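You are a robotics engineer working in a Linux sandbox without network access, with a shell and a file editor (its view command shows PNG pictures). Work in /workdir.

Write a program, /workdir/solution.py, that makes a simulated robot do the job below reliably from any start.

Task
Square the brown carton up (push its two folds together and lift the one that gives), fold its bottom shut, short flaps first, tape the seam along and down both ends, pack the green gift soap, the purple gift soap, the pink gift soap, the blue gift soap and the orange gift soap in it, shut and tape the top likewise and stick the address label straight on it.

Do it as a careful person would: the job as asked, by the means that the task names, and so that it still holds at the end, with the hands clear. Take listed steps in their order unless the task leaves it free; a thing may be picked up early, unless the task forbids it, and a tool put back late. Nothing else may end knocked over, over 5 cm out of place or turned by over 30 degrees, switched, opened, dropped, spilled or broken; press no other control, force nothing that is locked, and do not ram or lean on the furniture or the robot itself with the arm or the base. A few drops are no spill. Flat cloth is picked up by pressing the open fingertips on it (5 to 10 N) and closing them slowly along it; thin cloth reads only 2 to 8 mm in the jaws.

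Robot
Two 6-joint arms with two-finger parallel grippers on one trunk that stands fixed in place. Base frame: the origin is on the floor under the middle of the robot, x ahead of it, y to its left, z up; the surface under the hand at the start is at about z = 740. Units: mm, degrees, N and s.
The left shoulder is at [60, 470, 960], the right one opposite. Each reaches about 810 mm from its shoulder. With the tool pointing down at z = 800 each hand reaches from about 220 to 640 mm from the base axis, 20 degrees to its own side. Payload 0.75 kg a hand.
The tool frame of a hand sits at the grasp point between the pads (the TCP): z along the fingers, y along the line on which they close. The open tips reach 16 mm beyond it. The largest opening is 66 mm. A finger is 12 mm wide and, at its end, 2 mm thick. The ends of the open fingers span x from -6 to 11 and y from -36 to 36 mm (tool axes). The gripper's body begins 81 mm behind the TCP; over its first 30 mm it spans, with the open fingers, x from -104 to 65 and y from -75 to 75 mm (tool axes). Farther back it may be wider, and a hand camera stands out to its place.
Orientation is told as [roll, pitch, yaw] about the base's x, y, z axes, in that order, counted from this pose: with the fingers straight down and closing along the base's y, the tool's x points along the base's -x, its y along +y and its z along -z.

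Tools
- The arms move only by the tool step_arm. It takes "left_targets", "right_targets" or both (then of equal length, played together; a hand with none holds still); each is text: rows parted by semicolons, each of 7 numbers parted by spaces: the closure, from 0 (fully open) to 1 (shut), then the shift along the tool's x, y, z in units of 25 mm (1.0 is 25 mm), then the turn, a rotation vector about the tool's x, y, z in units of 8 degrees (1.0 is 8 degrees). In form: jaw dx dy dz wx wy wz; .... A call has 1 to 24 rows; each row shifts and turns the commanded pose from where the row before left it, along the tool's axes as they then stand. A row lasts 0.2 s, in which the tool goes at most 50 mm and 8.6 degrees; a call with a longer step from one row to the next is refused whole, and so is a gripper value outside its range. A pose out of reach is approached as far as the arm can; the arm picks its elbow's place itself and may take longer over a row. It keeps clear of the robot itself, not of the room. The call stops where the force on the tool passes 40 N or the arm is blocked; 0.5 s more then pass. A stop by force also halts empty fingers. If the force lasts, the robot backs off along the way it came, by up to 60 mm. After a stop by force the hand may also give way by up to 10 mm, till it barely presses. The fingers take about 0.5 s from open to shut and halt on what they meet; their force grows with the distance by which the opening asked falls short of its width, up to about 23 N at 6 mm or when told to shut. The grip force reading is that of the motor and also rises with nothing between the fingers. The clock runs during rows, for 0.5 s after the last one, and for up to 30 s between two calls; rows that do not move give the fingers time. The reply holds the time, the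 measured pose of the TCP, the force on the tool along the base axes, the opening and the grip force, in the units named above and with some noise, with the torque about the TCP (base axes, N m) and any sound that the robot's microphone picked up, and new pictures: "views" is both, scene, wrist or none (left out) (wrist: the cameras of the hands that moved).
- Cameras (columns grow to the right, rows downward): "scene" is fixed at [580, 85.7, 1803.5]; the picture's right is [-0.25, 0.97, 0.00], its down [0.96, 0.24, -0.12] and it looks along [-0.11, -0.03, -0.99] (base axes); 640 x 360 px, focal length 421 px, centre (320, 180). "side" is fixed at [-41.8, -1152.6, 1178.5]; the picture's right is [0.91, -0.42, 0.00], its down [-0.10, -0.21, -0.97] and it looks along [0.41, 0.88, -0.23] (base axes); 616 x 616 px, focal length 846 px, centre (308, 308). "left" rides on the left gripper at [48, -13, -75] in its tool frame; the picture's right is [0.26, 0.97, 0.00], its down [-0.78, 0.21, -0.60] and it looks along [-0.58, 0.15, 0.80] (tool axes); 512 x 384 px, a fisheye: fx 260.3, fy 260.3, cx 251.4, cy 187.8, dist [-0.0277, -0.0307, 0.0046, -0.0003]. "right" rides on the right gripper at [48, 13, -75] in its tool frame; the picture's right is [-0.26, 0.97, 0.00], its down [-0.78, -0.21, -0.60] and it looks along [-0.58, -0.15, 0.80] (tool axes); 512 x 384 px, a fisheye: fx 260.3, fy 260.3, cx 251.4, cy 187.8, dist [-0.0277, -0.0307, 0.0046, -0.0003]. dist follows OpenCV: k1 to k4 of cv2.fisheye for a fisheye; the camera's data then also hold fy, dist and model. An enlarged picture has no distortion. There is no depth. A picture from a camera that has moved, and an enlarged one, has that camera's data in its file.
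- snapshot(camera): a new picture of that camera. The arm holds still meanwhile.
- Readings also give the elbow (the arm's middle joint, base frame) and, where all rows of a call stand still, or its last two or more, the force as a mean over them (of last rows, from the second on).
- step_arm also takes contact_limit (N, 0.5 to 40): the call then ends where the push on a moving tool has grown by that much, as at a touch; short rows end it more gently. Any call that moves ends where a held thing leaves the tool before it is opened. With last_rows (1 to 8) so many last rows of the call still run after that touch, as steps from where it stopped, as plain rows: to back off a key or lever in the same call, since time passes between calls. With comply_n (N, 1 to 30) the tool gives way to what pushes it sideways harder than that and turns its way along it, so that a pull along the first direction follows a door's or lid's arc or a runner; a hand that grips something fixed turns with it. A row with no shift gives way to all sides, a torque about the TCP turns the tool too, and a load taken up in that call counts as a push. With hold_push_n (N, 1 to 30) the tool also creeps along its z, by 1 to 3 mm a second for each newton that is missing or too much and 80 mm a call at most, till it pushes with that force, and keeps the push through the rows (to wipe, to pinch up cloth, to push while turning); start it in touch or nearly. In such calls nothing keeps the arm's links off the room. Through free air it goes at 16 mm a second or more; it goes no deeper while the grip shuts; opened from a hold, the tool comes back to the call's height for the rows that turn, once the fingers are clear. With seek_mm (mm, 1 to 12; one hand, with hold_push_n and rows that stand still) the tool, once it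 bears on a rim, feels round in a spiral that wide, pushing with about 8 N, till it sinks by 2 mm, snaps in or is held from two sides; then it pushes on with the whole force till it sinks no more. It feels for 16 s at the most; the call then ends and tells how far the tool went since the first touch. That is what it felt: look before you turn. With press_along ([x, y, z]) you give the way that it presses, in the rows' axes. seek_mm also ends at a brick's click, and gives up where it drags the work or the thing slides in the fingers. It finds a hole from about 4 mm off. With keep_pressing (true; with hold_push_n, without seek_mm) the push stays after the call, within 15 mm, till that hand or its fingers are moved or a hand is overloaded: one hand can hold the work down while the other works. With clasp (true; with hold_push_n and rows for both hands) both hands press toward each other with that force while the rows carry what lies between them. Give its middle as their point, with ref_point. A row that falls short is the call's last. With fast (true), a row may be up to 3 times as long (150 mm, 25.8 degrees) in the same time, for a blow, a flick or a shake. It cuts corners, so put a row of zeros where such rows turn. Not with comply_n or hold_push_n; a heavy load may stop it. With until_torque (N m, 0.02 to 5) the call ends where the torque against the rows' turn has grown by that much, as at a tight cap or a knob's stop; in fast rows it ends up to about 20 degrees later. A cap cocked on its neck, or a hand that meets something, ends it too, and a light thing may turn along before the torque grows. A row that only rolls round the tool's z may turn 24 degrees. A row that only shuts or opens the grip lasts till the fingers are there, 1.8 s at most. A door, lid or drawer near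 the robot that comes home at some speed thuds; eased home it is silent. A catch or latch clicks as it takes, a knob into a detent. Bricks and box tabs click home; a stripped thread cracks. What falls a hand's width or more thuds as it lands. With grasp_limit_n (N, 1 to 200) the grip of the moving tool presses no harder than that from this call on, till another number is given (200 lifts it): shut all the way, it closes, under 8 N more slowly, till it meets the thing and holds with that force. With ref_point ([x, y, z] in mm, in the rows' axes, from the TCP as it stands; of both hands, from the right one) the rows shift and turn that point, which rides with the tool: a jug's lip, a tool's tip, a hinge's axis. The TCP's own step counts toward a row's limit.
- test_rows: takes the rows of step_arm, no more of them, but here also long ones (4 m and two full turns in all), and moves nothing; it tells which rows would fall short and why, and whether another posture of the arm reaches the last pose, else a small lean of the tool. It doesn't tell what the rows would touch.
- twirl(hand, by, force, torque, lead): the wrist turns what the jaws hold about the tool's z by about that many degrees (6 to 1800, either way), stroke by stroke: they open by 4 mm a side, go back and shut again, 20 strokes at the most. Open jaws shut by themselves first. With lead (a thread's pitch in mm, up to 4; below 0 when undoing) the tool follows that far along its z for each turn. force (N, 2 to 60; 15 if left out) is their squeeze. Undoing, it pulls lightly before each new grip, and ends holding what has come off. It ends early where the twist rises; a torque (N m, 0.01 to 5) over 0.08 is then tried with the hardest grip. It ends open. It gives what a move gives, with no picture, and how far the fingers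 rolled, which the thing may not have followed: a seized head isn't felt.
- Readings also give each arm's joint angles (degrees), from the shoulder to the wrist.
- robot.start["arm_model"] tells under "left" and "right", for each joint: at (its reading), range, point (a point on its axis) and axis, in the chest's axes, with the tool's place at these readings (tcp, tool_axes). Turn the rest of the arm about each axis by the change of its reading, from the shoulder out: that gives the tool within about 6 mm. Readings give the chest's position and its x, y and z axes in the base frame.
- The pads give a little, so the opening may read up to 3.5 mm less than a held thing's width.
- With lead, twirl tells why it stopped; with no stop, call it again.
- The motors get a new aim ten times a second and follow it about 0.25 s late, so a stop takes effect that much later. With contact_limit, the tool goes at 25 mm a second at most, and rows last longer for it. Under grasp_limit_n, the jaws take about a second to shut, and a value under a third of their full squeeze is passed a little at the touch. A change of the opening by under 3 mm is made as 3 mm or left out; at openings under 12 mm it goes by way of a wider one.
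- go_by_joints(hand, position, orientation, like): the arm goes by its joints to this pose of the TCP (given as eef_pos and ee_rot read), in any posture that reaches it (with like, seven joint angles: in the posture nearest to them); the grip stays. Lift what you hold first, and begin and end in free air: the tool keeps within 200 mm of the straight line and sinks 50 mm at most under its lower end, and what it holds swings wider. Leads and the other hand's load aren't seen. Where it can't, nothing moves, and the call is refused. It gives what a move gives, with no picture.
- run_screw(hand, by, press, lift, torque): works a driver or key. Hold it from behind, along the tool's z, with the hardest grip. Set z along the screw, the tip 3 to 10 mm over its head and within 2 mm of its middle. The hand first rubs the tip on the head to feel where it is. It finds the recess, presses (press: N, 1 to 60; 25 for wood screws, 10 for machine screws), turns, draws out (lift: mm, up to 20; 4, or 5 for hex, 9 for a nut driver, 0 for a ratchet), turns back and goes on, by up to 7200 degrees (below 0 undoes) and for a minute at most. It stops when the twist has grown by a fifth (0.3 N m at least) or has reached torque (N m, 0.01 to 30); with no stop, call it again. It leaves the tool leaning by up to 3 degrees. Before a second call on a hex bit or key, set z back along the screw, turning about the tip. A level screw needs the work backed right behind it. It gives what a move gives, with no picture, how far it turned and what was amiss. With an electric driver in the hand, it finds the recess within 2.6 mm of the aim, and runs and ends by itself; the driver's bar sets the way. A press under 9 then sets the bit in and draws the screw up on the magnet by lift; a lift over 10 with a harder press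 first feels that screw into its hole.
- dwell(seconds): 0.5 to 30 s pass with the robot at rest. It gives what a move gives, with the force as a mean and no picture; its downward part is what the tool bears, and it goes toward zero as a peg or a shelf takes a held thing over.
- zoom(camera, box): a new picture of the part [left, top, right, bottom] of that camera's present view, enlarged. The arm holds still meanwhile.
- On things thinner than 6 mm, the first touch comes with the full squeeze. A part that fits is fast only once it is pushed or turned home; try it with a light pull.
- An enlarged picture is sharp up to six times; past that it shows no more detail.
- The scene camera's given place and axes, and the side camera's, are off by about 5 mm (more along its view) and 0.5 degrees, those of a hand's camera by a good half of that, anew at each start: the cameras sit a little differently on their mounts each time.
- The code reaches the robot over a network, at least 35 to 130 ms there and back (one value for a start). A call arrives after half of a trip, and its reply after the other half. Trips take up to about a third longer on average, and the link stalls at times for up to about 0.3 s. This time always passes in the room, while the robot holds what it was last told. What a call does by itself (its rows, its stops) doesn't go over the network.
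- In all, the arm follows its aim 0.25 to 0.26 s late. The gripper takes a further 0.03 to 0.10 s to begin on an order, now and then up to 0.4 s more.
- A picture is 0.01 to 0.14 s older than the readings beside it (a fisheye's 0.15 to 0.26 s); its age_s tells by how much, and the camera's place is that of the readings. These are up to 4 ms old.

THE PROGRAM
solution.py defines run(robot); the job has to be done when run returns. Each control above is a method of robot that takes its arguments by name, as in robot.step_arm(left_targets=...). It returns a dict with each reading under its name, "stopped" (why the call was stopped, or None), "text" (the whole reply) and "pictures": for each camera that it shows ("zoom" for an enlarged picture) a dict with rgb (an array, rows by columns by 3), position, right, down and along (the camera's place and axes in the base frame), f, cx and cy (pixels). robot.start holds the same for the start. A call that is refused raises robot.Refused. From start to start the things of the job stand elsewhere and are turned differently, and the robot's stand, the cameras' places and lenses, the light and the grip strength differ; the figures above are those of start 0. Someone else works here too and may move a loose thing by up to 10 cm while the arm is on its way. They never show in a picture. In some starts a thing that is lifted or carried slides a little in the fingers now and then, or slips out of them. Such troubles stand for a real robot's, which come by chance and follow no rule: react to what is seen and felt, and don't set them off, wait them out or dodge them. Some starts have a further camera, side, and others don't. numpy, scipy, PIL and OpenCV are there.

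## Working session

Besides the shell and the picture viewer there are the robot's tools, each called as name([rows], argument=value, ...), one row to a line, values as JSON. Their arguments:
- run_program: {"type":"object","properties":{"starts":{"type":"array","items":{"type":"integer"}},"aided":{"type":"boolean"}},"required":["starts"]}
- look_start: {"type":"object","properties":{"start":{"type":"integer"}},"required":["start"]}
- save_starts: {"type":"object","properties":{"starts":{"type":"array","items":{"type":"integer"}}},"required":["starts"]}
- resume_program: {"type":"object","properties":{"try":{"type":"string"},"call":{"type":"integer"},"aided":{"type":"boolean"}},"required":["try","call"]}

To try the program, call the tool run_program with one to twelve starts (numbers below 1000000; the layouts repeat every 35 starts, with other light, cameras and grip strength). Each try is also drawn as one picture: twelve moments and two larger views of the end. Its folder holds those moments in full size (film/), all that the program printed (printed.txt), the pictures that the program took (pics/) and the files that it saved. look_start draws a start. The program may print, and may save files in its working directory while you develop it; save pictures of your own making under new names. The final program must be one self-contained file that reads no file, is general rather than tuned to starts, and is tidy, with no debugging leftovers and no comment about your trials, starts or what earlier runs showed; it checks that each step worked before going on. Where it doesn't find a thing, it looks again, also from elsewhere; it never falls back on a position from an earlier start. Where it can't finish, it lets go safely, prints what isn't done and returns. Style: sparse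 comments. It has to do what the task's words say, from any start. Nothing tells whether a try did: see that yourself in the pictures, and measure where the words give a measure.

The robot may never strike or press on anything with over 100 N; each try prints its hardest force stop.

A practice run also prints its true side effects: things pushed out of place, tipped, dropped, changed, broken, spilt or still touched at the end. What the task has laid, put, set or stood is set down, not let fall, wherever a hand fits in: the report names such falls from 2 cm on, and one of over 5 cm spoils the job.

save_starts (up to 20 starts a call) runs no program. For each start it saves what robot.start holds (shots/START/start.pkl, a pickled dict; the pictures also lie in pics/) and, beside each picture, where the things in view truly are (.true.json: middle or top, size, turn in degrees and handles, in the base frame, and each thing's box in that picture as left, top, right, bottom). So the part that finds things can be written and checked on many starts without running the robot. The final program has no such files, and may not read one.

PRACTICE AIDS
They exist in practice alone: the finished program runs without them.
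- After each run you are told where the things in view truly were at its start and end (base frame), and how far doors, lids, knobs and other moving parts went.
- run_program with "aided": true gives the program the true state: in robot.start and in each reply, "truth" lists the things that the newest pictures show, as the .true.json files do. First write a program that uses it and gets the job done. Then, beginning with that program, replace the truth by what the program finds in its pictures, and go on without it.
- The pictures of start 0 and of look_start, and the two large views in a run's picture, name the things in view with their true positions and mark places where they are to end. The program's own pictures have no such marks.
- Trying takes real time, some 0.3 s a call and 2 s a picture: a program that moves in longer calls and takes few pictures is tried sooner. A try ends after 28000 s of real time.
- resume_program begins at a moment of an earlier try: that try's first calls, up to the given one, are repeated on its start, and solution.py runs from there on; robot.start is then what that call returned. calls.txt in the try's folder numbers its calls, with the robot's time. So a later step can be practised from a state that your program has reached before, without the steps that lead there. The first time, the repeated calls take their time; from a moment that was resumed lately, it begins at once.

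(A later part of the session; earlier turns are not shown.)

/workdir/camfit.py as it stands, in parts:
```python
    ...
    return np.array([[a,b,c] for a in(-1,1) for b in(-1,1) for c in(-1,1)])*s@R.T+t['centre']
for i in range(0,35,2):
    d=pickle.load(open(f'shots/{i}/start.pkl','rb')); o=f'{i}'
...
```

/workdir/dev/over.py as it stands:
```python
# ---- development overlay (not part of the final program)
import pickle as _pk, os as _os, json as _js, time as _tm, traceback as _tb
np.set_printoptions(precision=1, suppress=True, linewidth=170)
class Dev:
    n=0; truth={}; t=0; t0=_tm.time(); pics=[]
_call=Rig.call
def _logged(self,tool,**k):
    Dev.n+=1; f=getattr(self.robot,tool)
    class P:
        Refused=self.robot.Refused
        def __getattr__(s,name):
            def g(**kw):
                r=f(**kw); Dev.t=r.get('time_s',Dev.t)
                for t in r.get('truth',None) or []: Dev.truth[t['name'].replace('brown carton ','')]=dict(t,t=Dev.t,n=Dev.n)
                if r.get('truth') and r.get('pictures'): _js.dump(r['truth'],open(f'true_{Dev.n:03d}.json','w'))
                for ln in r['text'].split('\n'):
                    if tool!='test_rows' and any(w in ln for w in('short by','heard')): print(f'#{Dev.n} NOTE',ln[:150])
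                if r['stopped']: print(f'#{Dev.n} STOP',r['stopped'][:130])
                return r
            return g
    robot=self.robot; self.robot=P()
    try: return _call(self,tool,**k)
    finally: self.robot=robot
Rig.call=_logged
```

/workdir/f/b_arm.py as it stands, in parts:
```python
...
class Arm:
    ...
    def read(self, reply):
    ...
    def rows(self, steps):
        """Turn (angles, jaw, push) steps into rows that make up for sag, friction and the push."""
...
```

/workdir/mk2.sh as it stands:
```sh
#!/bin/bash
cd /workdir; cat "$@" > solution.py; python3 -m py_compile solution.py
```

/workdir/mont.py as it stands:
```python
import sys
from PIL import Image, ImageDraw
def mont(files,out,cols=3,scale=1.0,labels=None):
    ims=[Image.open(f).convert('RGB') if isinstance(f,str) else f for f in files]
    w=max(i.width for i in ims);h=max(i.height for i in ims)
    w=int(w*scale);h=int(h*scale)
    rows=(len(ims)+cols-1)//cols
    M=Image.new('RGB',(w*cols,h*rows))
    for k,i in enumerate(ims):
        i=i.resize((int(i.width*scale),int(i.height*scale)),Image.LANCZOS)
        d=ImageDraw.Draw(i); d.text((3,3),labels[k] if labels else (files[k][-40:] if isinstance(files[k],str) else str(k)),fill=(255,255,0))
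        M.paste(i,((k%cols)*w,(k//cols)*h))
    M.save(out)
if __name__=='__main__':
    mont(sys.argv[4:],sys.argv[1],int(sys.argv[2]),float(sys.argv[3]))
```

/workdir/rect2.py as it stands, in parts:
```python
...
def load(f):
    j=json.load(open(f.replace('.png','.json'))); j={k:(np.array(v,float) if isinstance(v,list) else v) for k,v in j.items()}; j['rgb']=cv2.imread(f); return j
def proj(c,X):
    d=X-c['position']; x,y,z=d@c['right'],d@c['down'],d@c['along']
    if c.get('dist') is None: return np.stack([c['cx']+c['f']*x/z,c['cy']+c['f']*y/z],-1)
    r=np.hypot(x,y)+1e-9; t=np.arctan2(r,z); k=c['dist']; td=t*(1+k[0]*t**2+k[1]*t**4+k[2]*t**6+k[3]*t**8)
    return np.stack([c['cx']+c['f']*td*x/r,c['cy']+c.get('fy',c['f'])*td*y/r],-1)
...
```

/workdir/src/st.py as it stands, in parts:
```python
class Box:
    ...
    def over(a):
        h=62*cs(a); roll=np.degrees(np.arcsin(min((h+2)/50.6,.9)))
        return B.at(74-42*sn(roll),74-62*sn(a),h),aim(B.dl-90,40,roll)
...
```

run_program(starts=[30,5,13,22], aided=true)

```text
start 30: the program ran to its end; ended at 171 s after 142 calls; force stops 0; side effects: none; picture: runs/104_start30/film.png
truly, at the start (base frame, mm): brown carton middle [351.0, 55.0, 742.0], turned -100.0 degrees; green gift soap middle [346.0, 420.0, 764.0], turned -103.0 degrees; brown carton inside top [312.0, 62.0, 818.0], turned -100.0 degrees; purple gift soap middle [316.0, 314.0, 764.0], turned -110.0 degrees; pink gift soap middle [428.0, 397.0, 764.0], turned -108.0 degrees; blue gift soap middle [397.0, 291.0, 764.0], turned -101.0 degrees; orange gift soap middle [494.0, 321.0, 764.0], turned -104.0 degrees; address label middle [329.0, -418.0, 824.0], turned -88.0 degrees; brown carton back wall middle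 [325.0, -92.0, 751.0], turned to 178.0 degrees (shut 90.0, open 0.0); brown carton back top flap middle [408.0, -107.0, 751.0], turned to 0.0 degrees (shut 90.0, open 0.0); brown carton left wall middle [357.0, 90.0, 748.0], turned to 2.0 degrees (shut 90.0, open 0.0); brown carton right wall middle [319.0, -127.0, 744.0], turned to 2.0 degrees (shut 90.0, open 0.0); brown carton front top flap middle [433.0, 41.0, 742.0], turned to 0.0 degrees (shut 90.0, open 0.0); brown carton back bottom flap middle [242.0, -78.0, 751.0], turned to 0.0 degrees (shut 90.0, open 0.0); brown carton left top flap middle [436.0, 76.0, 748.0], turned to 0.0 degrees (shut 90.0, open 0.0); brown carton right top flap middle [398.0, -141.0, 744.0], turned to -0.0 degrees (shut 90.0, open 0.0)
truly, at the end (base frame, mm): brown carton middle [354.0, 58.0, 742.0], turned -100.0 degrees; green gift soap middle [346.0, 420.0, 764.0], turned -103.0 degrees; brown carton inside top [315.0, 65.0, 818.0], turned -100.0 degrees; purple gift soap middle [316.0, 314.0, 764.0], turned -110.0 degrees; pink gift soap middle [428.0, 397.0, 764.0], turned -108.0 degrees; blue gift soap middle [397.0, 291.0, 764.0], turned -101.0 degrees; orange gift soap middle [494.0, 321.0, 764.0], turned -104.0 degrees; address label middle [329.0, -418.0, 824.0], turned -88.0 degrees
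truly, parts that move: brown carton back wall turns from 90 (shut) to 0 (open) degrees: 178 at the start, 178 to 178 on the way, 178 at the end; brown carton back top flap turns from 90 (shut) to 0 (open) degrees: 0 at the start, 0 to 0 on the way, 0 at the end; brown carton left wall turns from 90 (shut) to 0 (open) degrees: 2 at the start, 2 to 2 on the way, 2 at the end; brown carton right wall turns from 90 (shut) to 0 (open) degrees: 2 at the start, 2 to 2 on the way, 2 at the end; brown carton front top flap turns from 90 (shut) to 0 (open) degrees: 0 at the start, 0 to 0 on the way, 0 at the end; brown carton back bottom flap turns from 90 (shut) to 0 (open) degrees: 0 at the start, 0 to 0 on the way, 0 at the end; brown carton left top flap turns from 90 (shut) to 0 (open) degrees: 0 at the start, 0 to 0 on the way, 0 at the end; brown carton right top flap turns from 90 (shut) to 0 (open) degrees: -0 at the start, -0 to -0 on the way, -0 at the end
[340.6  -4.1 790. ]
16 left 25 20 0 [2.2 0.4 2.1] None [ 46.1  39.2 112.8 -49.  -49.8  21.7]
30 left -25 42 0 [-0.3  0.8 -1.3] [343.   -6.1 762.9] [ 68.8  34.5 105.8 -96.2  25.1 121.5]
43 left 35 50 0 [ 0.9 -2.   2. ] [340.7  -4.8 759. ] [ 49.   36.1  96.9  61.   31.4 -94.9]
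57 left 0 70 0 [-0.1 -0.1 -1. ] [341.3  -3.4 752.6] [59.4 37.  87.2  0.2 35.6 -0.4]
70 left 0 85 0 [-0.8  0.3 -0. ] [341.   -3.8 752.3] [59.2 46.2 67.7  0.4 61.3 -0.1]
77 left 20 35 90 [-1.4  0.4  0.4] None [ 50.5  32.3 111.3 120.5  27.4 128.8]
left hand would fall short: row 16, 17, 18, 19, 20, 21, 22 (row 16: the arm would meet the robot's body; short by 5.0 mm and 0.0 degrees; no clear posture reaches the last pose from here)
89 right 25 20 0 [ 0.9 -0.2 -0. ] None [ 45.4  38.7 114.2 -49.8 -50.1  21.7]
101 right -25 42 0 [-0.4  0.2  0.2] [341.3  -1.7 756.2] [ 68.8  34.6 107.4 -99.7  25.6 125.4]
111 right 35 50 0 [-0.1 -0.1  0.3] [342.4  -1.6 758.4] [ 48.4  35.7  98.6  63.1  30.9 -97.2]
123 right 0 70 0 [0.5 0.2 0.5] [341.7  -3.1 756.5] [58.9 35.9 88.9  0.2 35.2 -0.5]
134 right 0 85 0 [ 0.4 -0.  -0.8] [341.3  -4.2 753.2] [58.8 44.5 70.5  0.  59.9 -0.2]
140 right 20 35 90 [-0.3  0.7  1.2] None [ 49.9  31.7 112.9 122.6  28.2 -53.6]
171.2 182.30871772766113

start 5: the program ran to its end; ended at 181 s after 140 calls; force stops 0; side effects: none; picture: runs/104_start5/film.png
truly, at the start (base frame, mm): brown carton middle [496.0, 58.0, 742.0], turned -104.0 degrees; green gift soap middle [394.0, 383.0, 764.0], turned -72.0 degrees; brown carton inside top [457.0, 68.0, 818.0], turned -104.0 degrees; purple gift soap middle [423.0, 276.0, 764.0], turned -79.0 degrees; pink gift soap middle [476.0, 405.0, 764.0], turned -77.0 degrees; blue gift soap middle [505.0, 299.0, 764.0], turned -70.0 degrees; orange gift soap middle [572.0, 374.0, 764.0], turned -73.0 degrees; address label middle [421.0, -417.0, 824.0], turned -90.0 degrees; brown carton back bottom flap middle [377.0, -66.0, 751.0], turned to 0.0 degrees (shut 90.0, open 0.0); brown carton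 right bottom flap middle [372.0, -101.0, 744.0], turned to -0.0 degrees (shut 90.0, open 0.0); brown carton back wall middle [459.0, -87.0, 751.0], turned to 178.0 degrees (shut 90.0, open 0.0); brown carton front bottom flap middle [414.0, 79.0, 742.0], turned to 0.0 degrees (shut 90.0, open 0.0); soap board middle [490.0, 352.0, 744.0], turned -75.0 degrees; brown carton left bottom flap middle [427.0, 112.0, 748.0], turned to 0.0 degrees (shut 90.0, open 0.0); brown carton left wall middle [504.0, 92.0, 748.0], turned to 2.0 degrees (shut 90.0, open 0.0); brown carton back top flap middle [540.0, -108.0, 751.0], turned to 0.0 degrees (shut 90.0, open 0.0)
truly, at the end (base frame, mm): brown carton middle [498.0, 59.0, 742.0], turned -104.0 degrees; green gift soap middle [394.0, 383.0, 764.0], turned -72.0 degrees; brown carton inside top [459.0, 69.0, 818.0], turned -104.0 degrees; purple gift soap middle [423.0, 276.0, 764.0], turned -79.0 degrees; pink gift soap middle [476.0, 405.0, 764.0], turned -77.0 degrees; blue gift soap middle [505.0, 299.0, 764.0], turned -70.0 degrees; orange gift soap middle [572.0, 374.0, 764.0], turned -73.0 degrees; address label middle [421.0, -417.0, 824.0], turned -90.0 degrees
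truly, parts that move: brown carton back bottom flap turns from 90 (shut) to 0 (open) degrees: 0 at the start, 0 to 0.5 on the way, 0.5 at the end; brown carton right bottom flap turns from 90 (shut) to 0 (open) degrees: -0 at the start, -0.1 to -0 on the way, -0.1 at the end; brown carton back wall turns from 90 (shut) to 0 (open) degrees: 178 at the start, 178 to 178 on the way, 178 at the end; brown carton front bottom flap turns from 90 (shut) to 0 (open) degrees: 0 at the start, 0 to 0 on the way, 0 at the end; brown carton left bottom flap turns from 90 (shut) to 0 (open) degrees: 0 at the start, 0 to 0 on the way, 0 at the end; brown carton left wall turns from 90 (shut) to 0 (open) degrees: 2 at the start, 2 to 2 on the way, 2 at the end; brown carton back top flap turns from 90 (shut) to 0 (open) degrees: 0 at the start, 0 to 0 on the way, 0 at the end; brown carton left top flap turns from 90 (shut) to 0 (open) degrees: 0 at the start, 0 to 0 on the way, 0 at the end
[430.   -0.2 790. ]
13 left 25 20 0 [-0.2 -0.1  0.5] None [  40.2   43.7  101.2  127.2   44.3 -150.8]
26 left -25 42 0 [0.1 0.4 0.3] [431.8  -3.2 754.5] [ 60.3  41.5  92.9 -84.2  24.2 107.3]
37 left 35 50 0 [ 0.5  0.2 -0.6] [430.9  -1.4 763.4] [ 42.5  42.6  82.9  51.7  35.1 -82.8]
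49 left 0 70 0 [-0.3 -0.7  0.3] [430.  -1. 757.] [51.9 45.4 70.6  0.5 44.1  0.1]
63 left 0 85 0 [-1.5  2.6 -1.8] [430.    0.7 753.5] [51.8 58.1 43.9 -0.3 72.9 -0.2]
71 left 20 35 90 [-0.2  0.6 -0.1] None [ 43.8  38.1  99.2 -69.5 -24.1 -39.1]
left hand would fall short: row 16, 17, 18, 19, 20, 21, 22 (row 16: the arm would meet the robot's body; short by 6.0 mm and 0.0 degrees; no clear posture reaches the last pose from here)
84 right 25 20 0 [-1.  -0.1 -1.1] None [  40.1   43.8  101.1  126.3   44.3 -150.2]
98 right -25 42 0 [-0.5  0.2  0.8] [431.9   2.1 754.7] [ 60.3  41.6  92.6 -83.4  24.4 106.7]
109 right 35 50 0 [-1.5  0.3 -0.1] [430.2   0.7 759.1] [ 42.5  43.1  82.6  51.5  35.1 -82.6]
120 right 0 70 0 [ 0.3  0.  -0.9] [430.5  -0.2 757.2] [51.7 45.4 70.9 -0.2 43.7  0.2]
133 right 0 85 0 [-0.4  0.2 -0.2] [429.5  -0.6 752.5] [51.9 58.  44.8  0.2 72.   0.2]
138 right 20 35 90 [-0.8 -0.1 -0.6] None [ 43.8  38.2  99.3 110.8  24.3 -39.3]
181.0 190.5644452571869

start 13: the program ran to its end; ended at 158 s after 127 calls; force stops 0; side effects: none; picture: runs/104_start13/film.png
truly, at the start (base frame, mm): green gift soap middle [378.0, 288.0, 764.0], turned -82.0 degrees; brown carton inside top [368.0, -6.0, 818.0], turned -96.0 degrees; purple gift soap middle [389.0, 178.0, 764.0], turned -89.0 degrees; pink gift soap middle [463.0, 296.0, 764.0], turned -87.0 degrees; blue gift soap middle [473.0, 186.0, 764.0], turned -80.0 degrees; orange gift soap middle [553.0, 249.0, 764.0], turned -83.0 degrees; address label middle [368.0, -500.0, 824.0], turned -89.0 degrees; brown carton back bottom flap middle [308.0, -150.0, 751.0], turned to 0.0 degrees (shut 90.0, open 0.0); brown carton right bottom flap middle [308.0, -186.0, 744.0], turned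 to -0.0 degrees (shut 90.0, open 0.0); brown carton front bottom flap middle [324.0, -1.0, 742.0], turned to 0.0 degrees (shut 90.0, open 0.0); brown carton back wall middle [391.0, -160.0, 751.0], turned to 178.0 degrees (shut 90.0, open 0.0); brown carton left bottom flap middle [332.0, 33.0, 748.0], turned to 0.0 degrees (shut 90.0, open 0.0); brown carton left wall middle [411.0, 24.0, 748.0], turned to 2.0 degrees (shut 90.0, open 0.0); brown carton back top flap middle [474.0, -169.0, 751.0], turned to 0.0 degrees (shut 90.0, open 0.0); soap board middle [468.0, 241.0, 744.0], turned -85.0 degrees; brown carton front top flap middle [491.0, -20.0, 742.0], turned to 0.0 degrees (shut 90.0, open 0.0)
truly, at the end (base frame, mm): green gift soap middle [378.0, 288.0, 764.0], turned -82.0 degrees; brown carton inside top [371.0, -7.0, 818.0], turned -96.0 degrees; purple gift soap middle [389.0, 178.0, 764.0], turned -89.0 degrees; pink gift soap middle [463.0, 296.0, 764.0], turned -87.0 degrees; blue gift soap middle [473.0, 186.0, 764.0], turned -80.0 degrees; orange gift soap middle [553.0, 249.0, 764.0], turned -83.0 degrees; address label middle [368.0, -500.0, 824.0], turned -89.0 degrees
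truly, parts that move: brown carton back bottom flap turns from 90 (shut) to 0 (open) degrees: 0 at the start, 0 to 0 on the way, 0 at the end; brown carton right bottom flap turns from 90 (shut) to 0 (open) degrees: -0 at the start, -0 to -0 on the way, -0 at the end; brown carton front bottom flap turns from 90 (shut) to 0 (open) degrees: 0 at the start, 0 to 0 on the way, 0 at the end; brown carton back wall turns from 90 (shut) to 0 (open) degrees: 178 at the start, 178 to 178 on the way, 178 at the end; brown carton left bottom flap turns from 90 (shut) to 0 (open) degrees: 0 at the start, 0 to 0 on the way, 0 at the end; brown carton left wall turns from 90 (shut) to 0 (open) degrees: 2 at the start, 2 to 2 on the way, 2 at the end; brown carton back top flap turns from 90 (shut) to 0 (open) degrees: 0 at the start, 0 to 0 on the way, 0 at the end; brown carton front top flap turns from 90 (shut) to 0 (open) degrees: 0 at the start, 0 to 0 on the way, 0 at the end
[400.7 -70.7 790. ]
13 left 25 20 0 [0.3 0.3 0.7] None [  47.    48.6   89.9  122.1   40.7 -143.4]
24 left -25 42 0 [ 0.3  0.9 -0. ] [401.9 -72.1 758.4] [ 65.6  47.2  80.3 -69.7  25.5  91. ]
36 left 35 50 0 [-1.7  0.4 -1.3] [401.7 -71.8 756.5] [ 49.2  50.6  68.7  45.2  38.8 -74.3]
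51 left 0 70 0 [0.3 0.9 0.2] [400.2 -71.8 751.3] [57.9 54.8 53.1  0.3 52.2 -0.3]
the left hand cannot reach [401. -71. 830.] and on
57 left 20 35 90 [0.7 0.4 0.1] None [ 50.4  43.6  87.4 -83.2 -22.2 -24.2]
left hand would fall short: row 16, 17, 18, 19, 20, 21, 22 (row 16: the arm would meet the robot's body; short by 5.0 mm and 0.0 degrees; no clear posture reaches the last pose from here)
71 right 25 20 0 [0.7 0.4 1.2] None [ 35.4  37.1 118.5 -48.6 -52.2  19.1]
84 right -25 42 0 [-0.2  0.4 -0.1] [402.9 -68.5 757.9] [  59.4   32.4  112.  -104.6   25.9  130.9]
94 right 35 50 0 [ 0.6 -0.2  0.1] [403.4 -69.2 768.4] [ 38.9  32.4 103.8  64.6  30.6 -99.8]
106 right 0 70 0 [-1.1 -0.7 -1.1] [401.  -69.8 757.4] [49.4 33.1 94.5  0.2 32.6 -0.3]
121 right 0 85 0 [-0.4 -0.4 -0.3] [400.5 -70.5 755. ] [49.7 41.1 76.9 -0.5 56.8  0.1]
125 right 20 35 90 [-0.1  0.3 -0.1] None [ 39.9  29.8 117.2 124.9  29.8 -56.8]
158.0 171.96578860282898

start 22: the program ran to its end; ended at 183 s after 137 calls; force stops 0; side effects: none; picture: runs/104_start22/film.png
truly, at the start (base frame, mm): brown carton middle [441.0, 105.0, 742.0], turned -68.0 degrees; green gift soap middle [533.0, 450.0, 764.0], turned -75.0 degrees; brown carton inside top [404.0, 90.0, 818.0], turned -68.0 degrees; purple gift soap middle [557.0, 342.0, 764.0], turned -82.0 degrees; pink gift soap middle [616.0, 468.0, 764.0], turned -80.0 degrees; blue gift soap middle [640.0, 360.0, 764.0], turned -73.0 degrees; orange gift soap middle [711.0, 432.0, 764.0], turned -76.0 degrees; address label middle [419.0, -387.0, 824.0], turned -90.0 degrees; brown carton front bottom flap middle [363.0, 73.0, 742.0], turned to 0.0 degrees (shut 90.0, open 0.0); brown carton left bottom flap middle [353.0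, 107.0, 748.0], turned to 0.0 degrees (shut 90.0, open 0.0); brown carton back bottom flap middle [420.0, -66.0, 751.0], turned to 0.0 degrees (shut 90.0, open 0.0); brown carton left wall middle [427.0, 137.0, 748.0], turned to 2.0 degrees (shut 90.0, open 0.0); brown carton back wall middle [498.0, -34.0, 751.0], turned to 178.0 degrees (shut 90.0, open 0.0); brown carton front top flap middle [518.0, 137.0, 742.0], turned to 0.0 degrees (shut 90.0, open 0.0); brown carton left top flap middle [501.0, 168.0, 748.0], turned to 0.0 degrees (shut 90.0, open 0.0); brown carton back top flap middle [575.0, -2.0, 751.0], turned to 0.0 degrees (shut 90.0, open 0.0)
truly, at the end (base frame, mm): brown carton middle [442.0, 103.0, 742.0], turned -68.0 degrees; green gift soap middle [533.0, 450.0, 764.0], turned -75.0 degrees; brown carton inside top [405.0, 88.0, 818.0], turned -68.0 degrees; purple gift soap middle [557.0, 342.0, 764.0], turned -82.0 degrees; pink gift soap middle [616.0, 468.0, 764.0], turned -80.0 degrees; blue gift soap middle [640.0, 360.0, 764.0], turned -73.0 degrees; orange gift soap middle [711.0, 432.0, 764.0], turned -76.0 degrees; address label middle [419.0, -387.0, 824.0], turned -90.0 degrees
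truly, parts that move: brown carton front bottom flap turns from 90 (shut) to 0 (open) degrees: 0 at the start, 0 to 0 on the way, 0 at the end; brown carton left bottom flap turns from 90 (shut) to 0 (open) degrees: 0 at the start, 0 to 0 on the way, 0 at the end; brown carton back bottom flap turns from 90 (shut) to 0 (open) degrees: 0 at the start, 0 to 0 on the way, 0 at the end; brown carton left wall turns from 90 (shut) to 0 (open) degrees: 2 at the start, 2 to 2 on the way, 2 at the end; brown carton back wall turns from 90 (shut) to 0 (open) degrees: 178 at the start, 178 to 178 on the way, 178 at the end; brown carton front top flap turns from 90 (shut) to 0 (open) degrees: 0 at the start, 0 to 0 on the way, 0 at the end; brown carton left top flap turns from 90 (shut) to 0 (open) degrees: 0 at the start, 0 to 0 on the way, 0 at the end; brown carton back top flap turns from 90 (shut) to 0 (open) degrees: 0 at the start, 0 to 0 on the way, 0 at the end
[430.   49.4 790. ]
16 left 25 20 0 [-0.1 -0.3 -1.1] None [ 35.9  40.4 110.6 -49.6 -48.9  23.1]
32 left -25 42 0 [-0.2  1.3 -2.1] [434.4  47.1 759.3] [ 57.6  36.3 103.  -95.2  24.5 120.2]
44 left 35 50 0 [ 2.4 -1.   2.8] [432.1  49.  763.4] [ 38.4  37.   94.6  59.7  32.1 -92.8]
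58 left 0 70 0 [-0.1 -0.9  2.3] [429.7  47.5 757.7] [48.8 38.4 83.6 -0.  38.   0.1]
72 left 0 85 0 [ 1.5 -2.8  3.7] [432.   48.5 755.2] [48.6 47.5 64.3 -0.4 63.3 -0.1]
79 left 20 35 90 [-0.  0. -1.] None [ 40.   33.8 108.9 119.9  26.9 129.6]
left hand would fall short: row 16, 17, 18, 19, 20, 21, 22 (row 16: the arm would meet the robot's body; short by 6.0 mm and 0.0 degrees; no clear posture reaches the last pose from here)
92 right 25 20 0 [ 0.6 -0.8  0.5] None [  43.7   48.4   90.4  122.4   40.6 -143.7]
107 right -25 42 0 [-0.9 -0.7 -1. ] [430.   53.4 758. ] [ 62.6  47.   80.6 -69.7  25.5  90.9]
119 right 35 50 0 [-0.4  0.9 -0.2] [432.5  50.8 762.2] [ 45.7  49.   70.1  45.   39.  -74.1]
129 right 0 70 0 [0.1 0.1 2.5] [432.1  51.2 765.4] [54.5 53.1 53.5 -0.3 53.5 -0.2]
the right hand cannot reach [430.  49. 830.] and on
135 right 20 35 90 [-1.5 -2.3 -3. ] None [ 47.   43.5  88.3  97.9  22.8 -25.2]
183.4 181.27186036109924
```

```bash
cd /workdir; for d in $(ls -d runs/* | tail -4); do echo $d; stat -c %y $d/solution.py $d/printed.txt; done
```

```text
runs/104_start13
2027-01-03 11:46:29.259802732 +0000
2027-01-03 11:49:22.502276355 +0000
runs/104_start22
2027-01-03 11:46:29.446056981 +0000
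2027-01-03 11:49:31.810786133 +0000
runs/104_start30
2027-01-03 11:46:29.329856882 +0000
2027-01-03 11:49:33.045899846 +0000
runs/104_start5
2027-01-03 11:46:27.067650644 +0000
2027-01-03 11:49:38.582011686 +0000
```

```bash
cd /workdir
cat > dev/tips.py <<'E'
import sys,pickle,glob; sys.path.insert(0,'/workdir')
from rect2 import *
d=sys.argv[1]; log=pickle.load(open(d+'/log.pkl','rb')); rows=[[],[]]
for r in log:
    for k in (0,1):
        c=load(f"{d}/pics/{r['n']+k:03d}_zoom.png"); u=proj(c,r['at']); s=c['f']/((r['at']-c['position'])@c['along'])
        M=np.array([[1.6/s,0,64-u[0]*1.6/s],[0,1.6/s,64-u[1]*1.6/s]]); im=cv2.warpAffine(c['rgb'],M,(128,128),flags=cv2.INTER_CUBIC)
        im=(255*(im/255.)**.7).astype(np.uint8); cv2.circle(im,(64,64),2,(0,255,0),-1); rows[k].append(im)
out=np.vstack([np.hstack(r+[r[0]*0]*(12-len(r))) for r in rows]); cv2.imwrite(sys.argv[2],out)
E
for s in 30 5 13 22; do python3 dev/tips.py runs/104_start$s v/t$s.png; done; python3 mont.py v/a.png 1 1 v/t30.png v/t5.png v/t13.png v/t22.png; python3 mont.py v/b.png 2 1 runs/104_start*/pics/004_scene.png
```

```text
Traceback (most recent call last):
  File "/workdir/dev/tips.py", line 6, in <module>
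    c=load(f"{d}/pics/{r['n']+k:03d}_zoom.png"); u=proj(c,r['at']); s=c['f']/((r['at']-c['position'])@c['along'])
  File "/workdir/rect2.py", line 3, in load
    j=json.load(open(f.replace('.png','.json'))); j={k:(np.array(v,float) if isinstance(v,list) else v) for k,v in j.items()}; j['rgb']=cv2.imread(f); return j
                ~~~~^^^^^^^^^^^^^^^^^^^^^^^^^^^
FileNotFoundError: [Errno 2] No such file or directory: 'runs/104_start30/pics/015_zoom.json'
Traceback (most recent call last):
  File "/workdir/dev/tips.py", line 6, in <module>
    c=load(f"{d}/pics/{r['n']+k:03d}_zoom.png"); u=proj(c,r['at']); s=c['f']/((r['at']-c['position'])@c['along'])
  File "/workdir/rect2.py", line 3, in load
    j=json.load(open(f.replace('.png','.json'))); j={k:(np.array(v,float) if isinstance(v,list) else v) for k,v in j.items()}; j['rgb']=cv2.imread(f); return j
                ~~~~^^^^^^^^^^^^^^^^^^^^^^^^^^^
FileNotFoundError: [Errno 2] No such file or directory: 'runs/104_start5/pics/012_zoom.json'
Traceback (most recent call last):
  File "/workdir/dev/tips.py", line 6, in <module>
    c=load(f"{d}/pics/{r['n']+k:03d}_zoom.png"); u=proj(c,r['at']); s=c['f']/((r['at']-c['position'])@c['along'])
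  File "/workdir/rect2.py", line 3, in load
    j=json.load(open(f.replace('.png','.json'))); j={k:(np.array(v,float) if isinstance(v,list) else v) for k,v in j.items()}; j['rgb']=cv2.imread(f); return j
                ~~~~^^^^^^^^^^^^^^^^^^^^^^^^^^^
FileNotFoundError: [Errno 2] No such file or directory: 'runs/104_start13/pics/012_zoom.json'
Traceback (most recent call last):
  File "/workdir/dev/tips.py", line 6, in <module>
    c=load(f"{d}/pics/{r['n']+k:03d}_zoom.png"); u=proj(c,r['at']); s=c['f']/((r['at']-c['position'])@c['along'])
  File "/workdir/rect2.py", line 3, in load
    j=json.load(open(f.replace('.png','.json'))); j={k:(np.array(v,float) if isinstance(v,list) else v) for k,v in j.items()}; j['rgb']=cv2.imread(f); return j
                ~~~~^^^^^^^^^^^^^^^^^^^^^^^^^^^
FileNotFoundError: [Errno 2] No such file or directory: 'runs/104_start22/pics/015_zoom.json'
Traceback (most recent call last):
  File "/workdir/mont.py", line 15, in <module>
    mont(sys.argv[4:],sys.argv[1],int(sys.argv[2]),float(sys.argv[3]))
    ~~~~^^^^^^^^^^^^^^^^^^^^^^^^^^^^^^^^^^^^^^^^^^^^^^^^^^^^^^^^^^^^^^
  File "/workdir/mont.py", line 4, in mont
    ims=[Image.open(f).convert('RGB') if isinstance(f,str) else f for f in files]
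         ~~~~~~~~~~^^^
FileNotFoundError: [Errno 2] No such file or directory: 'v/t30.png'
Traceback (most recent call last):
  File "/workdir/mont.py", line 15, in <module>
    mont(sys.argv[4:],sys.argv[1],int(sys.argv[2]),float(sys.argv[3]))
    ~~~~^^^^^^^^^^^^^^^^^^^^^^^^^^^^^^^^^^^^^^^^^^^^^^^^^^^^^^^^^^^^^^
  File "/workdir/mont.py", line 4, in mont
    ims=[Image.open(f).convert('RGB') if isinstance(f,str) else f for f in files]
         ~~~~~~~~~~^^^
FileNotFoundError: [Errno 2] No such file or directory: 'runs/104_start*/pics/004_scene.png'
```

View /workdir/v/a.png

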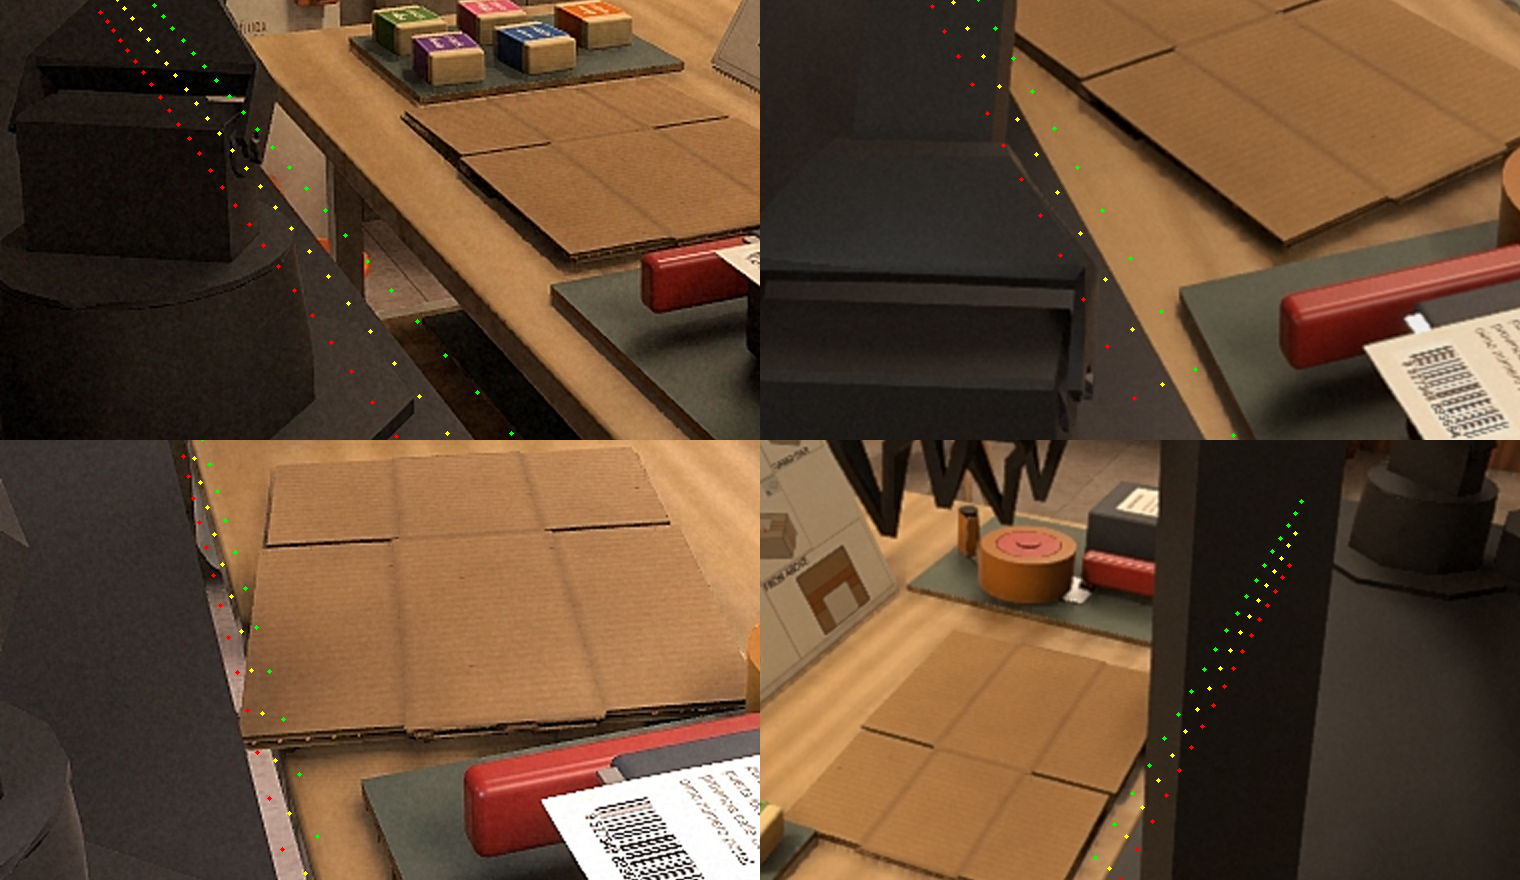

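```bash
cd /workdir; ls runs/104_start30 runs/104_start30/pics | tr '\n' ' '; head -20 runs/104_start30/calls.txt | tr '\n' ';'
```

```text
runs/104_start30: calls.txt film film.png log.pkl pics printed.txt solution.py true_005.json true_006.json true_007.json true_008.json true_015.json true_016.json true_023.json true_024.json true_035.json true_036.json true_047.json true_048.json true_060.json true_061.json true_076.json true_077.json true_088.json true_089.json true_094.json true_095.json true_104.json true_105.json true_114.json true_115.json true_126.json true_127.json true_139.json true_140.json  runs/104_start30/pics: 000_left.json 000_left.png 000_right.json 000_right.png 000_scene.json 000_scene.png 000_side.json 000_side.png 006_scene.json 006_scene.png 007_zoom.json 007_zoom.png 008_zoom.json 008_zoom.png 009_zoom.json 009_zoom.png 018_zoom.json 018_zoom.png 019_zoom.json 019_zoom.png 027_zoom.json 027_zoom.png 028_zoom.json 028_zoom.png 041_zoom.json 041_zoom.png 042_zoom.json 042_zoom.png 055_zoom.json 055_zoom.png 056_zoom.json 056_zoom.png 070_zoom.json 070_zoom.png 071_zoom.json 071_zoom.png 090_zoom.json 090_zoom.png 091_zoom.json 091_zoom.png 107_zoom.json 107_zoom.png 108_zoom.json 108_zoom.png 114_zoom.json 114_zoom.png 115_zoom.json 115_zoom.png 125_zoom.json 125_zoom.png 126_zoom.json 126_zoom.png 136_zoom.json 136_zoom.png 137_zoom.json 137_zoom.png 149_zoom.json 149_zoom.png 150_zoom.json 150_zoom.png 163_zoom.json 163_zoom.png 164_zoom.json 164_zoom.png 1 0.8 s go_by_joints;2 1.6 s go_by_joints;3 7.0 s step_arm;4 8.3 s step_arm;5 8.4 s snapshot;6 8.4 s zoom;7 8.5 s zoom;8 8.6 s zoom;9 12.3 s step_arm;10 13.7 s go_by_joints;11 16.2 s step_arm;12 17.2 s step_arm;13 18.1 s step_arm;14 19.1 s step_arm;15 19.1 s zoom;16 19.2 s zoom;17 21.8 s step_arm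;18 23.1 s go_by_joints;19 24.6 s step_arm;20 25.7 s step_arm;
```

```bash
cd /workdir; python3 - <<'E'
s=open('dev/tips.py').read()
s=s.replace("for r in log:","Z=sorted(glob.glob(d+'/pics/*_zoom.png'))[3:]\nfor i,r in enumerate(log):").replace('''f"{d}/pics/{r['n']+k:03d}_zoom.png"''','Z[2*i+k]')
open('dev/tips.py','w').write(s)
E
for s in 30 5 13 22; do python3 dev/tips.py runs/104_start$s v/t$s.png; done; python3 mont.py v/a.png 1 1 v/t30.png v/t5.png v/t13.png v/t22.png; python3 mont.py v/b.png 2 1 runs/104_start*/pics/00[1-9]_scene.png
```

```text
(no output)
```

View /workdir/v/a.png

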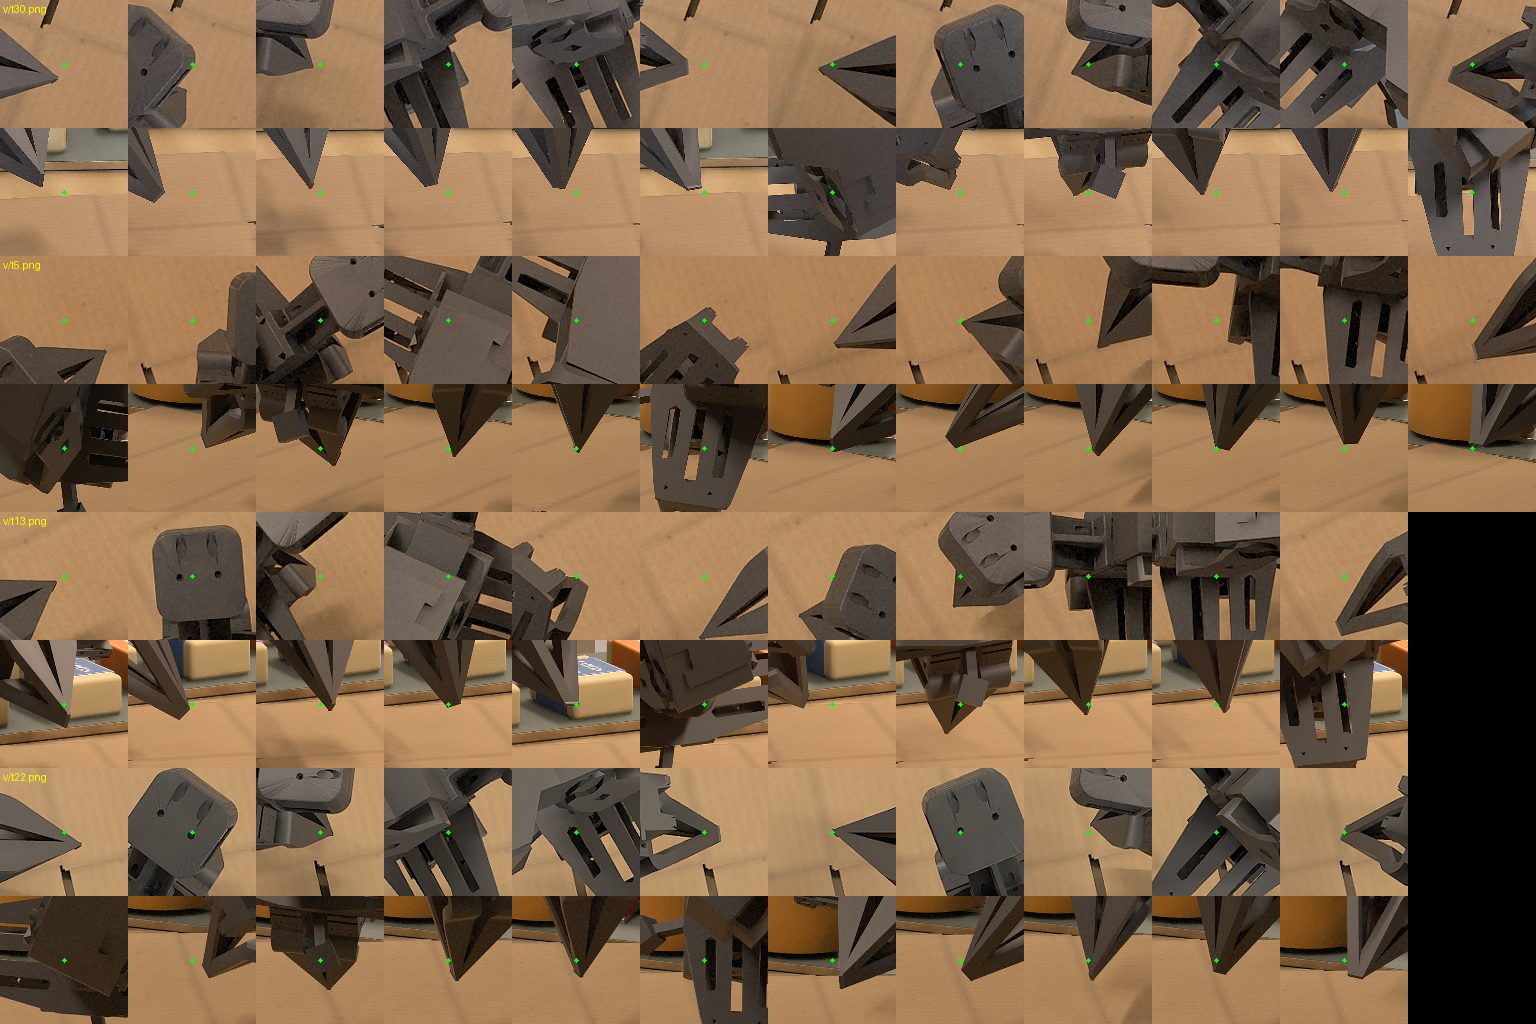

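View /workdir/v/b.png

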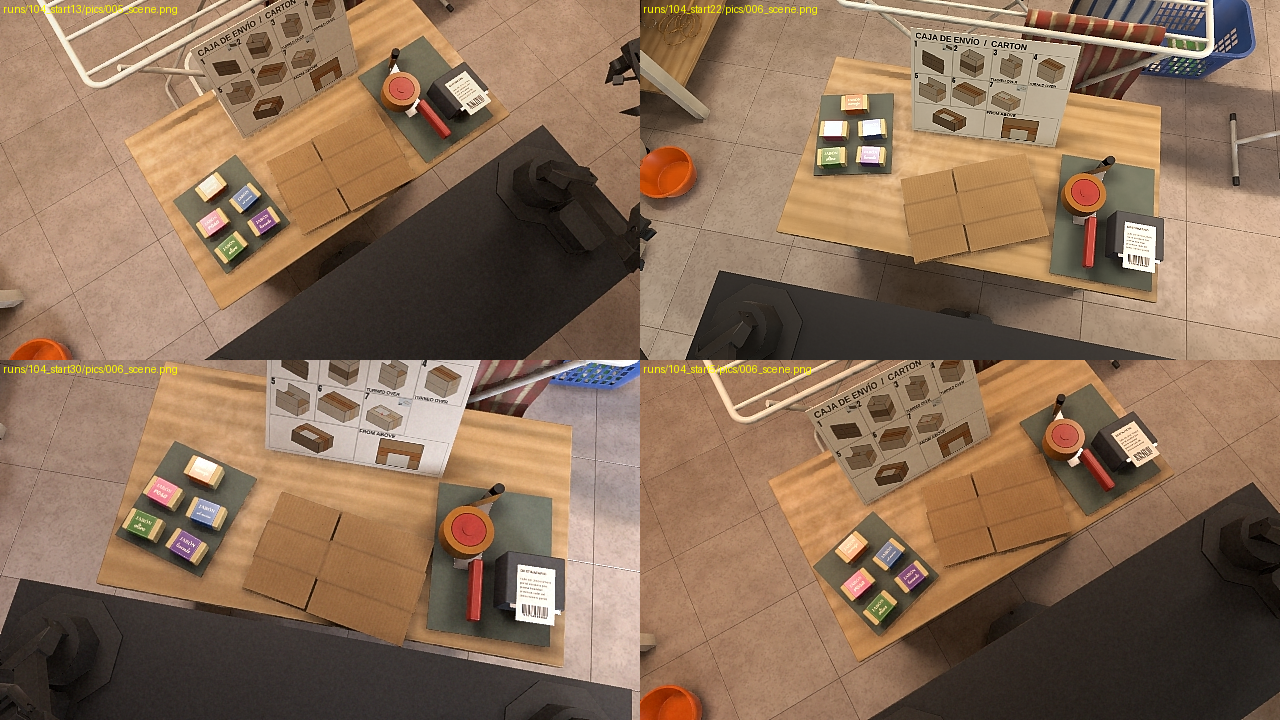

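```bash
cd /workdir; sed -i 's/range(0,35,2)/range(0,35)/' camfit.py; python3 camfit.py | cut -c1-200
```

```text
0 | scene 6 [ 0.2 -0.3  0.1] [-0.1 -4.3  0.8] 0.3 | left 5 [ 3.8 -2.4 -3.5] [ 5.5  5.1 -3.5] 0.5 | right 4 [-3.8 -6.  -1.1] [ -9.6  43.5 -29.3] 3.6
1 | scene 6 [0.2 0.  0.2] [-0.3 -1.8  6. ] 0.8 | left 5 [ 4.3  0.8 -1.7] [ 3.   3.3 -0.5] 0.5 | right 4 [ 3.9  0.3 -1.4] [-1.2 -7.9  5.4] 1.8
2 | scene 6 [ 0.1 -0.8  0.5] [ 1.1 -3.3 -0.5] 0.5 | left 6 [-6.1  0.8 -0.7] [ 3.6 28.9  1.3] 1.4
3 | scene 7 [-0.2  0.4 -0.3] [-1.3 -1.6  0.5] 0.3 | left 7 [-1.1 -0.7 -1.4] [ 0.3  6.8 -4.4] 1.0 | right 7 [-7.4 -3.2 -1.5] [ 20.   90.2 -15.6] 6.9
4 | scene 7 [-0.1 -0.   0.5] [-4.1 -6.9  7.7] 0.6 | left 7 [-3.8 -0.6 -1.7] [-2.1 21.7 -8.4] 0.9 | right 5 [ -5.7 -18.3  -2.6] [-26.2  98.7 -65.8] 5.9
5 | scene 6 [ 0.8 -0.5 -0.1] [  2.1 -12.8  10.5] 1.3 | left 6 [ 2.6  0.4 -4.8] [5.6 7.9 4.4] 0.8 | right 6 [-6.1  2.6 -4.5] [37.2 62.5 -1.9] 3.7
6 | scene 6 [ 0.2 -0.2 -0.2] [-0.3 -5.  -5.6] 0.9 | left 6 [-2.3  4.1  3.9] [11.1  6.4 12.3] 1.2 | right 4 [ 0.5  3.7 -2.9] [21.1 -9.5  6.7] 2.1
7 | scene 6 [ 0.1 -0.1 -0.5] [-3.  -1.8  9.3] 0.7 | left 6 [-4.2 -0.5  1.9] [ -6.   28.8 -11.7] 1.2 | right 6 [ 1.5  2.  -2.2] [12.5 19.4  0.3] 3.1
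8 | scene 7 [-0.4  0.4 -0. ] [ 2.5 -6.9  1.7] 0.7 | left 6 [ 0.5 -5.9 -6.3] [-13.6   5.5 -11.1] 1.1 | right 7 [-6.5 -2.1 -2.4] [ 6.4 76.1 -7.3] 3.6
9 | scene 6 [0.1 0.  0.1] [ 0.3 -3.8 -1.8] 0.4 | left 6 [-11.3  -2.    3.8] [  4.5  38.2 -10.7] 2.3
10 | scene 7 [ 0.3  0.  -0.3] [ 1.2 -1.1 10.3] 0.3 | left 6 [ 0.3 -1.1 -0. ] [ 3.3  3.3 -2.6] 0.4 | right 7 [ -6.7 -11.2  -3.1] [-22.1  89.1 -57.2] 5.7
11 | scene 6 [0.7 0.  0.2] [ 2.6 -6.9 -3.6] 0.8 | left 6 [-5.1 -4.3 -1. ] [-1.1 45.9  3.2] 0.7 | right 4 [-1.8 -0.4  2. ] [ 3.7 18.  -6. ] 2.3
12 | scene 7 [ 0.1  0.5 -0.1] [ 1.5 -4.7  5. ] 0.4 | left 7 [-4.1 -2.8  0.9] [-11.8  23.7  -6.9] 1.4 | right 6 [ 0.3 -5.9 -1.8] [-37.2   4.1 -19.1] 2.4
13 | scene 6 [0.6 0.6 0.1] [  0.  -16.7  13.1] 1.1 | left 6 [-3.  -1.6  5.8] [ 0.2 -2.2  1.6] 0.6 | right 5 [ -7.5 -28.1   5.1] [-102.3   28.6  -80. ] 3.1
14 | scene 7 [-0.1 -0.4 -0.3] [-1.9 -4.1 -0.7] 0.5 | left 6 [-3.  -3.2  0.4] [ -4.9   6.6 -13.9] 1.2 | right 5 [-2.8 -3.4 -1.9] [  6.2  56.1 -18. ] 4.6
15 | scene 6 [ 0.3 -0.3  0.1] [-2.6 -8.8 -5.8] 0.6 | left 6 [-4.   2.6  1.9] [11.1 16.6 18.5] 1.3
16 | scene 7 [-0.1  0.4 -0.3] [-0.6 -0.3 15.7] 0.7 | left 7 [-4.9 -2.7  2.5] [-16.4  13.7 -10.1] 3.3 | right 7 [-5.6 -4.5 -5.2] [ -1.2  87.9 -31.3] 7.6
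17 | scene 6 [-0.   0.2 -0.6] [ 0.2  2.7 -1.8] 0.6 | left 6 [-5.3 -1.5  0.3] [-1.8 23.5 -6.9] 0.9 | right 5 [-0.4 -2.6 -4.3] [ 3.7 15.9  2.7] 5.4
18 | scene 6 [-0.2  0.8 -0.9] [-1.7 -0.  16.4] 1.0 | left 5 [-9.2  3.8 -3.2] [ 12.   54.5 -10.1] 1.5 | right 6 [-2.8 -3.7 -8.1] [14.5 60.2 -7.6] 5.6
19 | scene 9 [ 0.7  0.2 -0.5] [-2.9  0.1  0.7] 0.7 | left 8 [-3.  -2.5  2. ] [-8.3 17.4 -5.1] 1.3
20 | scene 7 [ 0.7 -0.4  0.3] [-5.5 -6.1  7.8] 0.8 | left 7 [-6.2 -0.1 -3.2] [-3.9 29.  -8.5] 1.4 | right 5 [ -4.2 -18.4   5.8] [-71.8   2.3 -38.5] 3.1
21 | scene 6 [ 0.5  0.4 -0.2] [-0.2 -6.2 16.6] 0.9 | left 6 [-1.6 -0.3 -2. ] [-2.   9.7  2.9] 0.8 | right 4 [-2.2 -2.  -1.5] [ 0.3 22.8 -7. ] 1.7
22 | scene 6 [0.2 0.4 0.3] [-1.2 -1.4  4.4] 0.2 | left 6 [-11.1   0.5  -0.2] [ 8.7 66.3  4.4] 2.7
23 | scene 6 [0.  0.3 0.2] [-1.2 -0.9  2.4] 0.2 | left 6 [-4.5 -3.5  1.7] [-15.2   5.2  -5.6] 0.8 | right 5 [0.9 4.6 3. ] [19.3 30.6  4.6] 3.8
24 | scene 6 [ 0.5  0.5 -0.7] [-3.5 -0.9 -1.6] 0.4 | left 6 [-9.8  1.3 -0.1] [-5.2 74.5  6.4] 1.9 | right 4 [-2.4 -1.3 -2. ] [-8.9 27.2 -7.3] 4.0
25 | scene 7 [ 0.5  0.  -0.3] [ 0.1 -6.9  1.6] 0.7 | left 7 [-3.3  0.6 -2.5] [ 1.5 34.7 -5.6] 1.7 | right 6 [-1.1  3.4 -7.7] [32.8 53.4 -1.5] 5.3
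26 | scene 7 [ 0.1 -0.1 -0. ] [-1.1 -6.3  2.9] 0.4 | left 7 [-8.1 -0.7 -2.6] [-7.1 63.3  6.4] 1.9 | right 5 [-0.9 -2.  -0.7] [  4.2  37.3 -12.1] 3.7
27 | scene 7 [0.2 0.2 0.1] [-1.6 -2.  11. ] 0.9 | left 7 [-4.9 -2.5  2.9] [-12.4  23.5 -13.2] 1.2 | right 7 [ -7.3 -10.7   2.7] [-40.2  57.4 -36. ] 4.2
28 | scene 6 [0.6 0.2 0.2] [-1.6 -5.8 10.2] 0.7 | right 4 [-3.4 -6.5 -4.2] [-14.2  35.5 -25.5] 2.5
29 | scene 7 [ 0.5 -0.5 -0.6] [-1.1 -6.4  9.5] 0.7 | left 7 [-3.5 -0.7  1.5] [-13.1  20.8  -5.8] 1.5 | right 7 [-2.9 -3.6 -5.6] [-11.   74.4 -24.7] 3.8
30 | scene 6 [ 0.  -0.1 -0.9] [-3.7 -3.  -1.6] 0.6 | left 6 [-3.1 -2.6  1.3] [-5.3 11.7 -3. ] 1.0 | right 5 [-4.2 -1.2 -3.5] [ 5.2 57.1 -9.9] 2.6
31 | scene 6 [ 0.   0.2 -0.2] [-1.6 -1.6  6.4] 0.4 | left 6 [-1.6  3.7  2.1] [11.7 -7.3 17.3] 1.7 | right 5 [6.1 7.4 3.9] [ 20.6 -46.6  21.2] 1.4
32 | scene 7 [ 0.4  0.3 -0.7] [-3.3 -1.7 15.8] 0.7 | left 7 [-5.4 -3.1 -5. ] [-16.1  30.5  -6.9] 1.9 | right 7 [ -7.4 -10.8  -3.3] [-10.6  81.3 -33.1] 8.1
33 | scene 7 [ 0.1 -0.7 -0. ] [-2.6 -0.6 -1.9] 0.5 | left 7 [-3.1  3.4  1.9] [ 4.  12.6 12.9] 0.9 | right 5 [  1.8 -11.    1.6] [-18.7   8.8 -16.9] 3.7
34 | scene 7 [ 0.2 -0.1  0.2] [  0.8 -10.6   2.1] 0.6 | left 7 [-3.4 -5.4 -3.1] [-29.4  36.6 -22.8] 1.8 | right 7 [-7.6 -3.6 -0.5] [ 13.   95.9 -41.1] 8.4
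```

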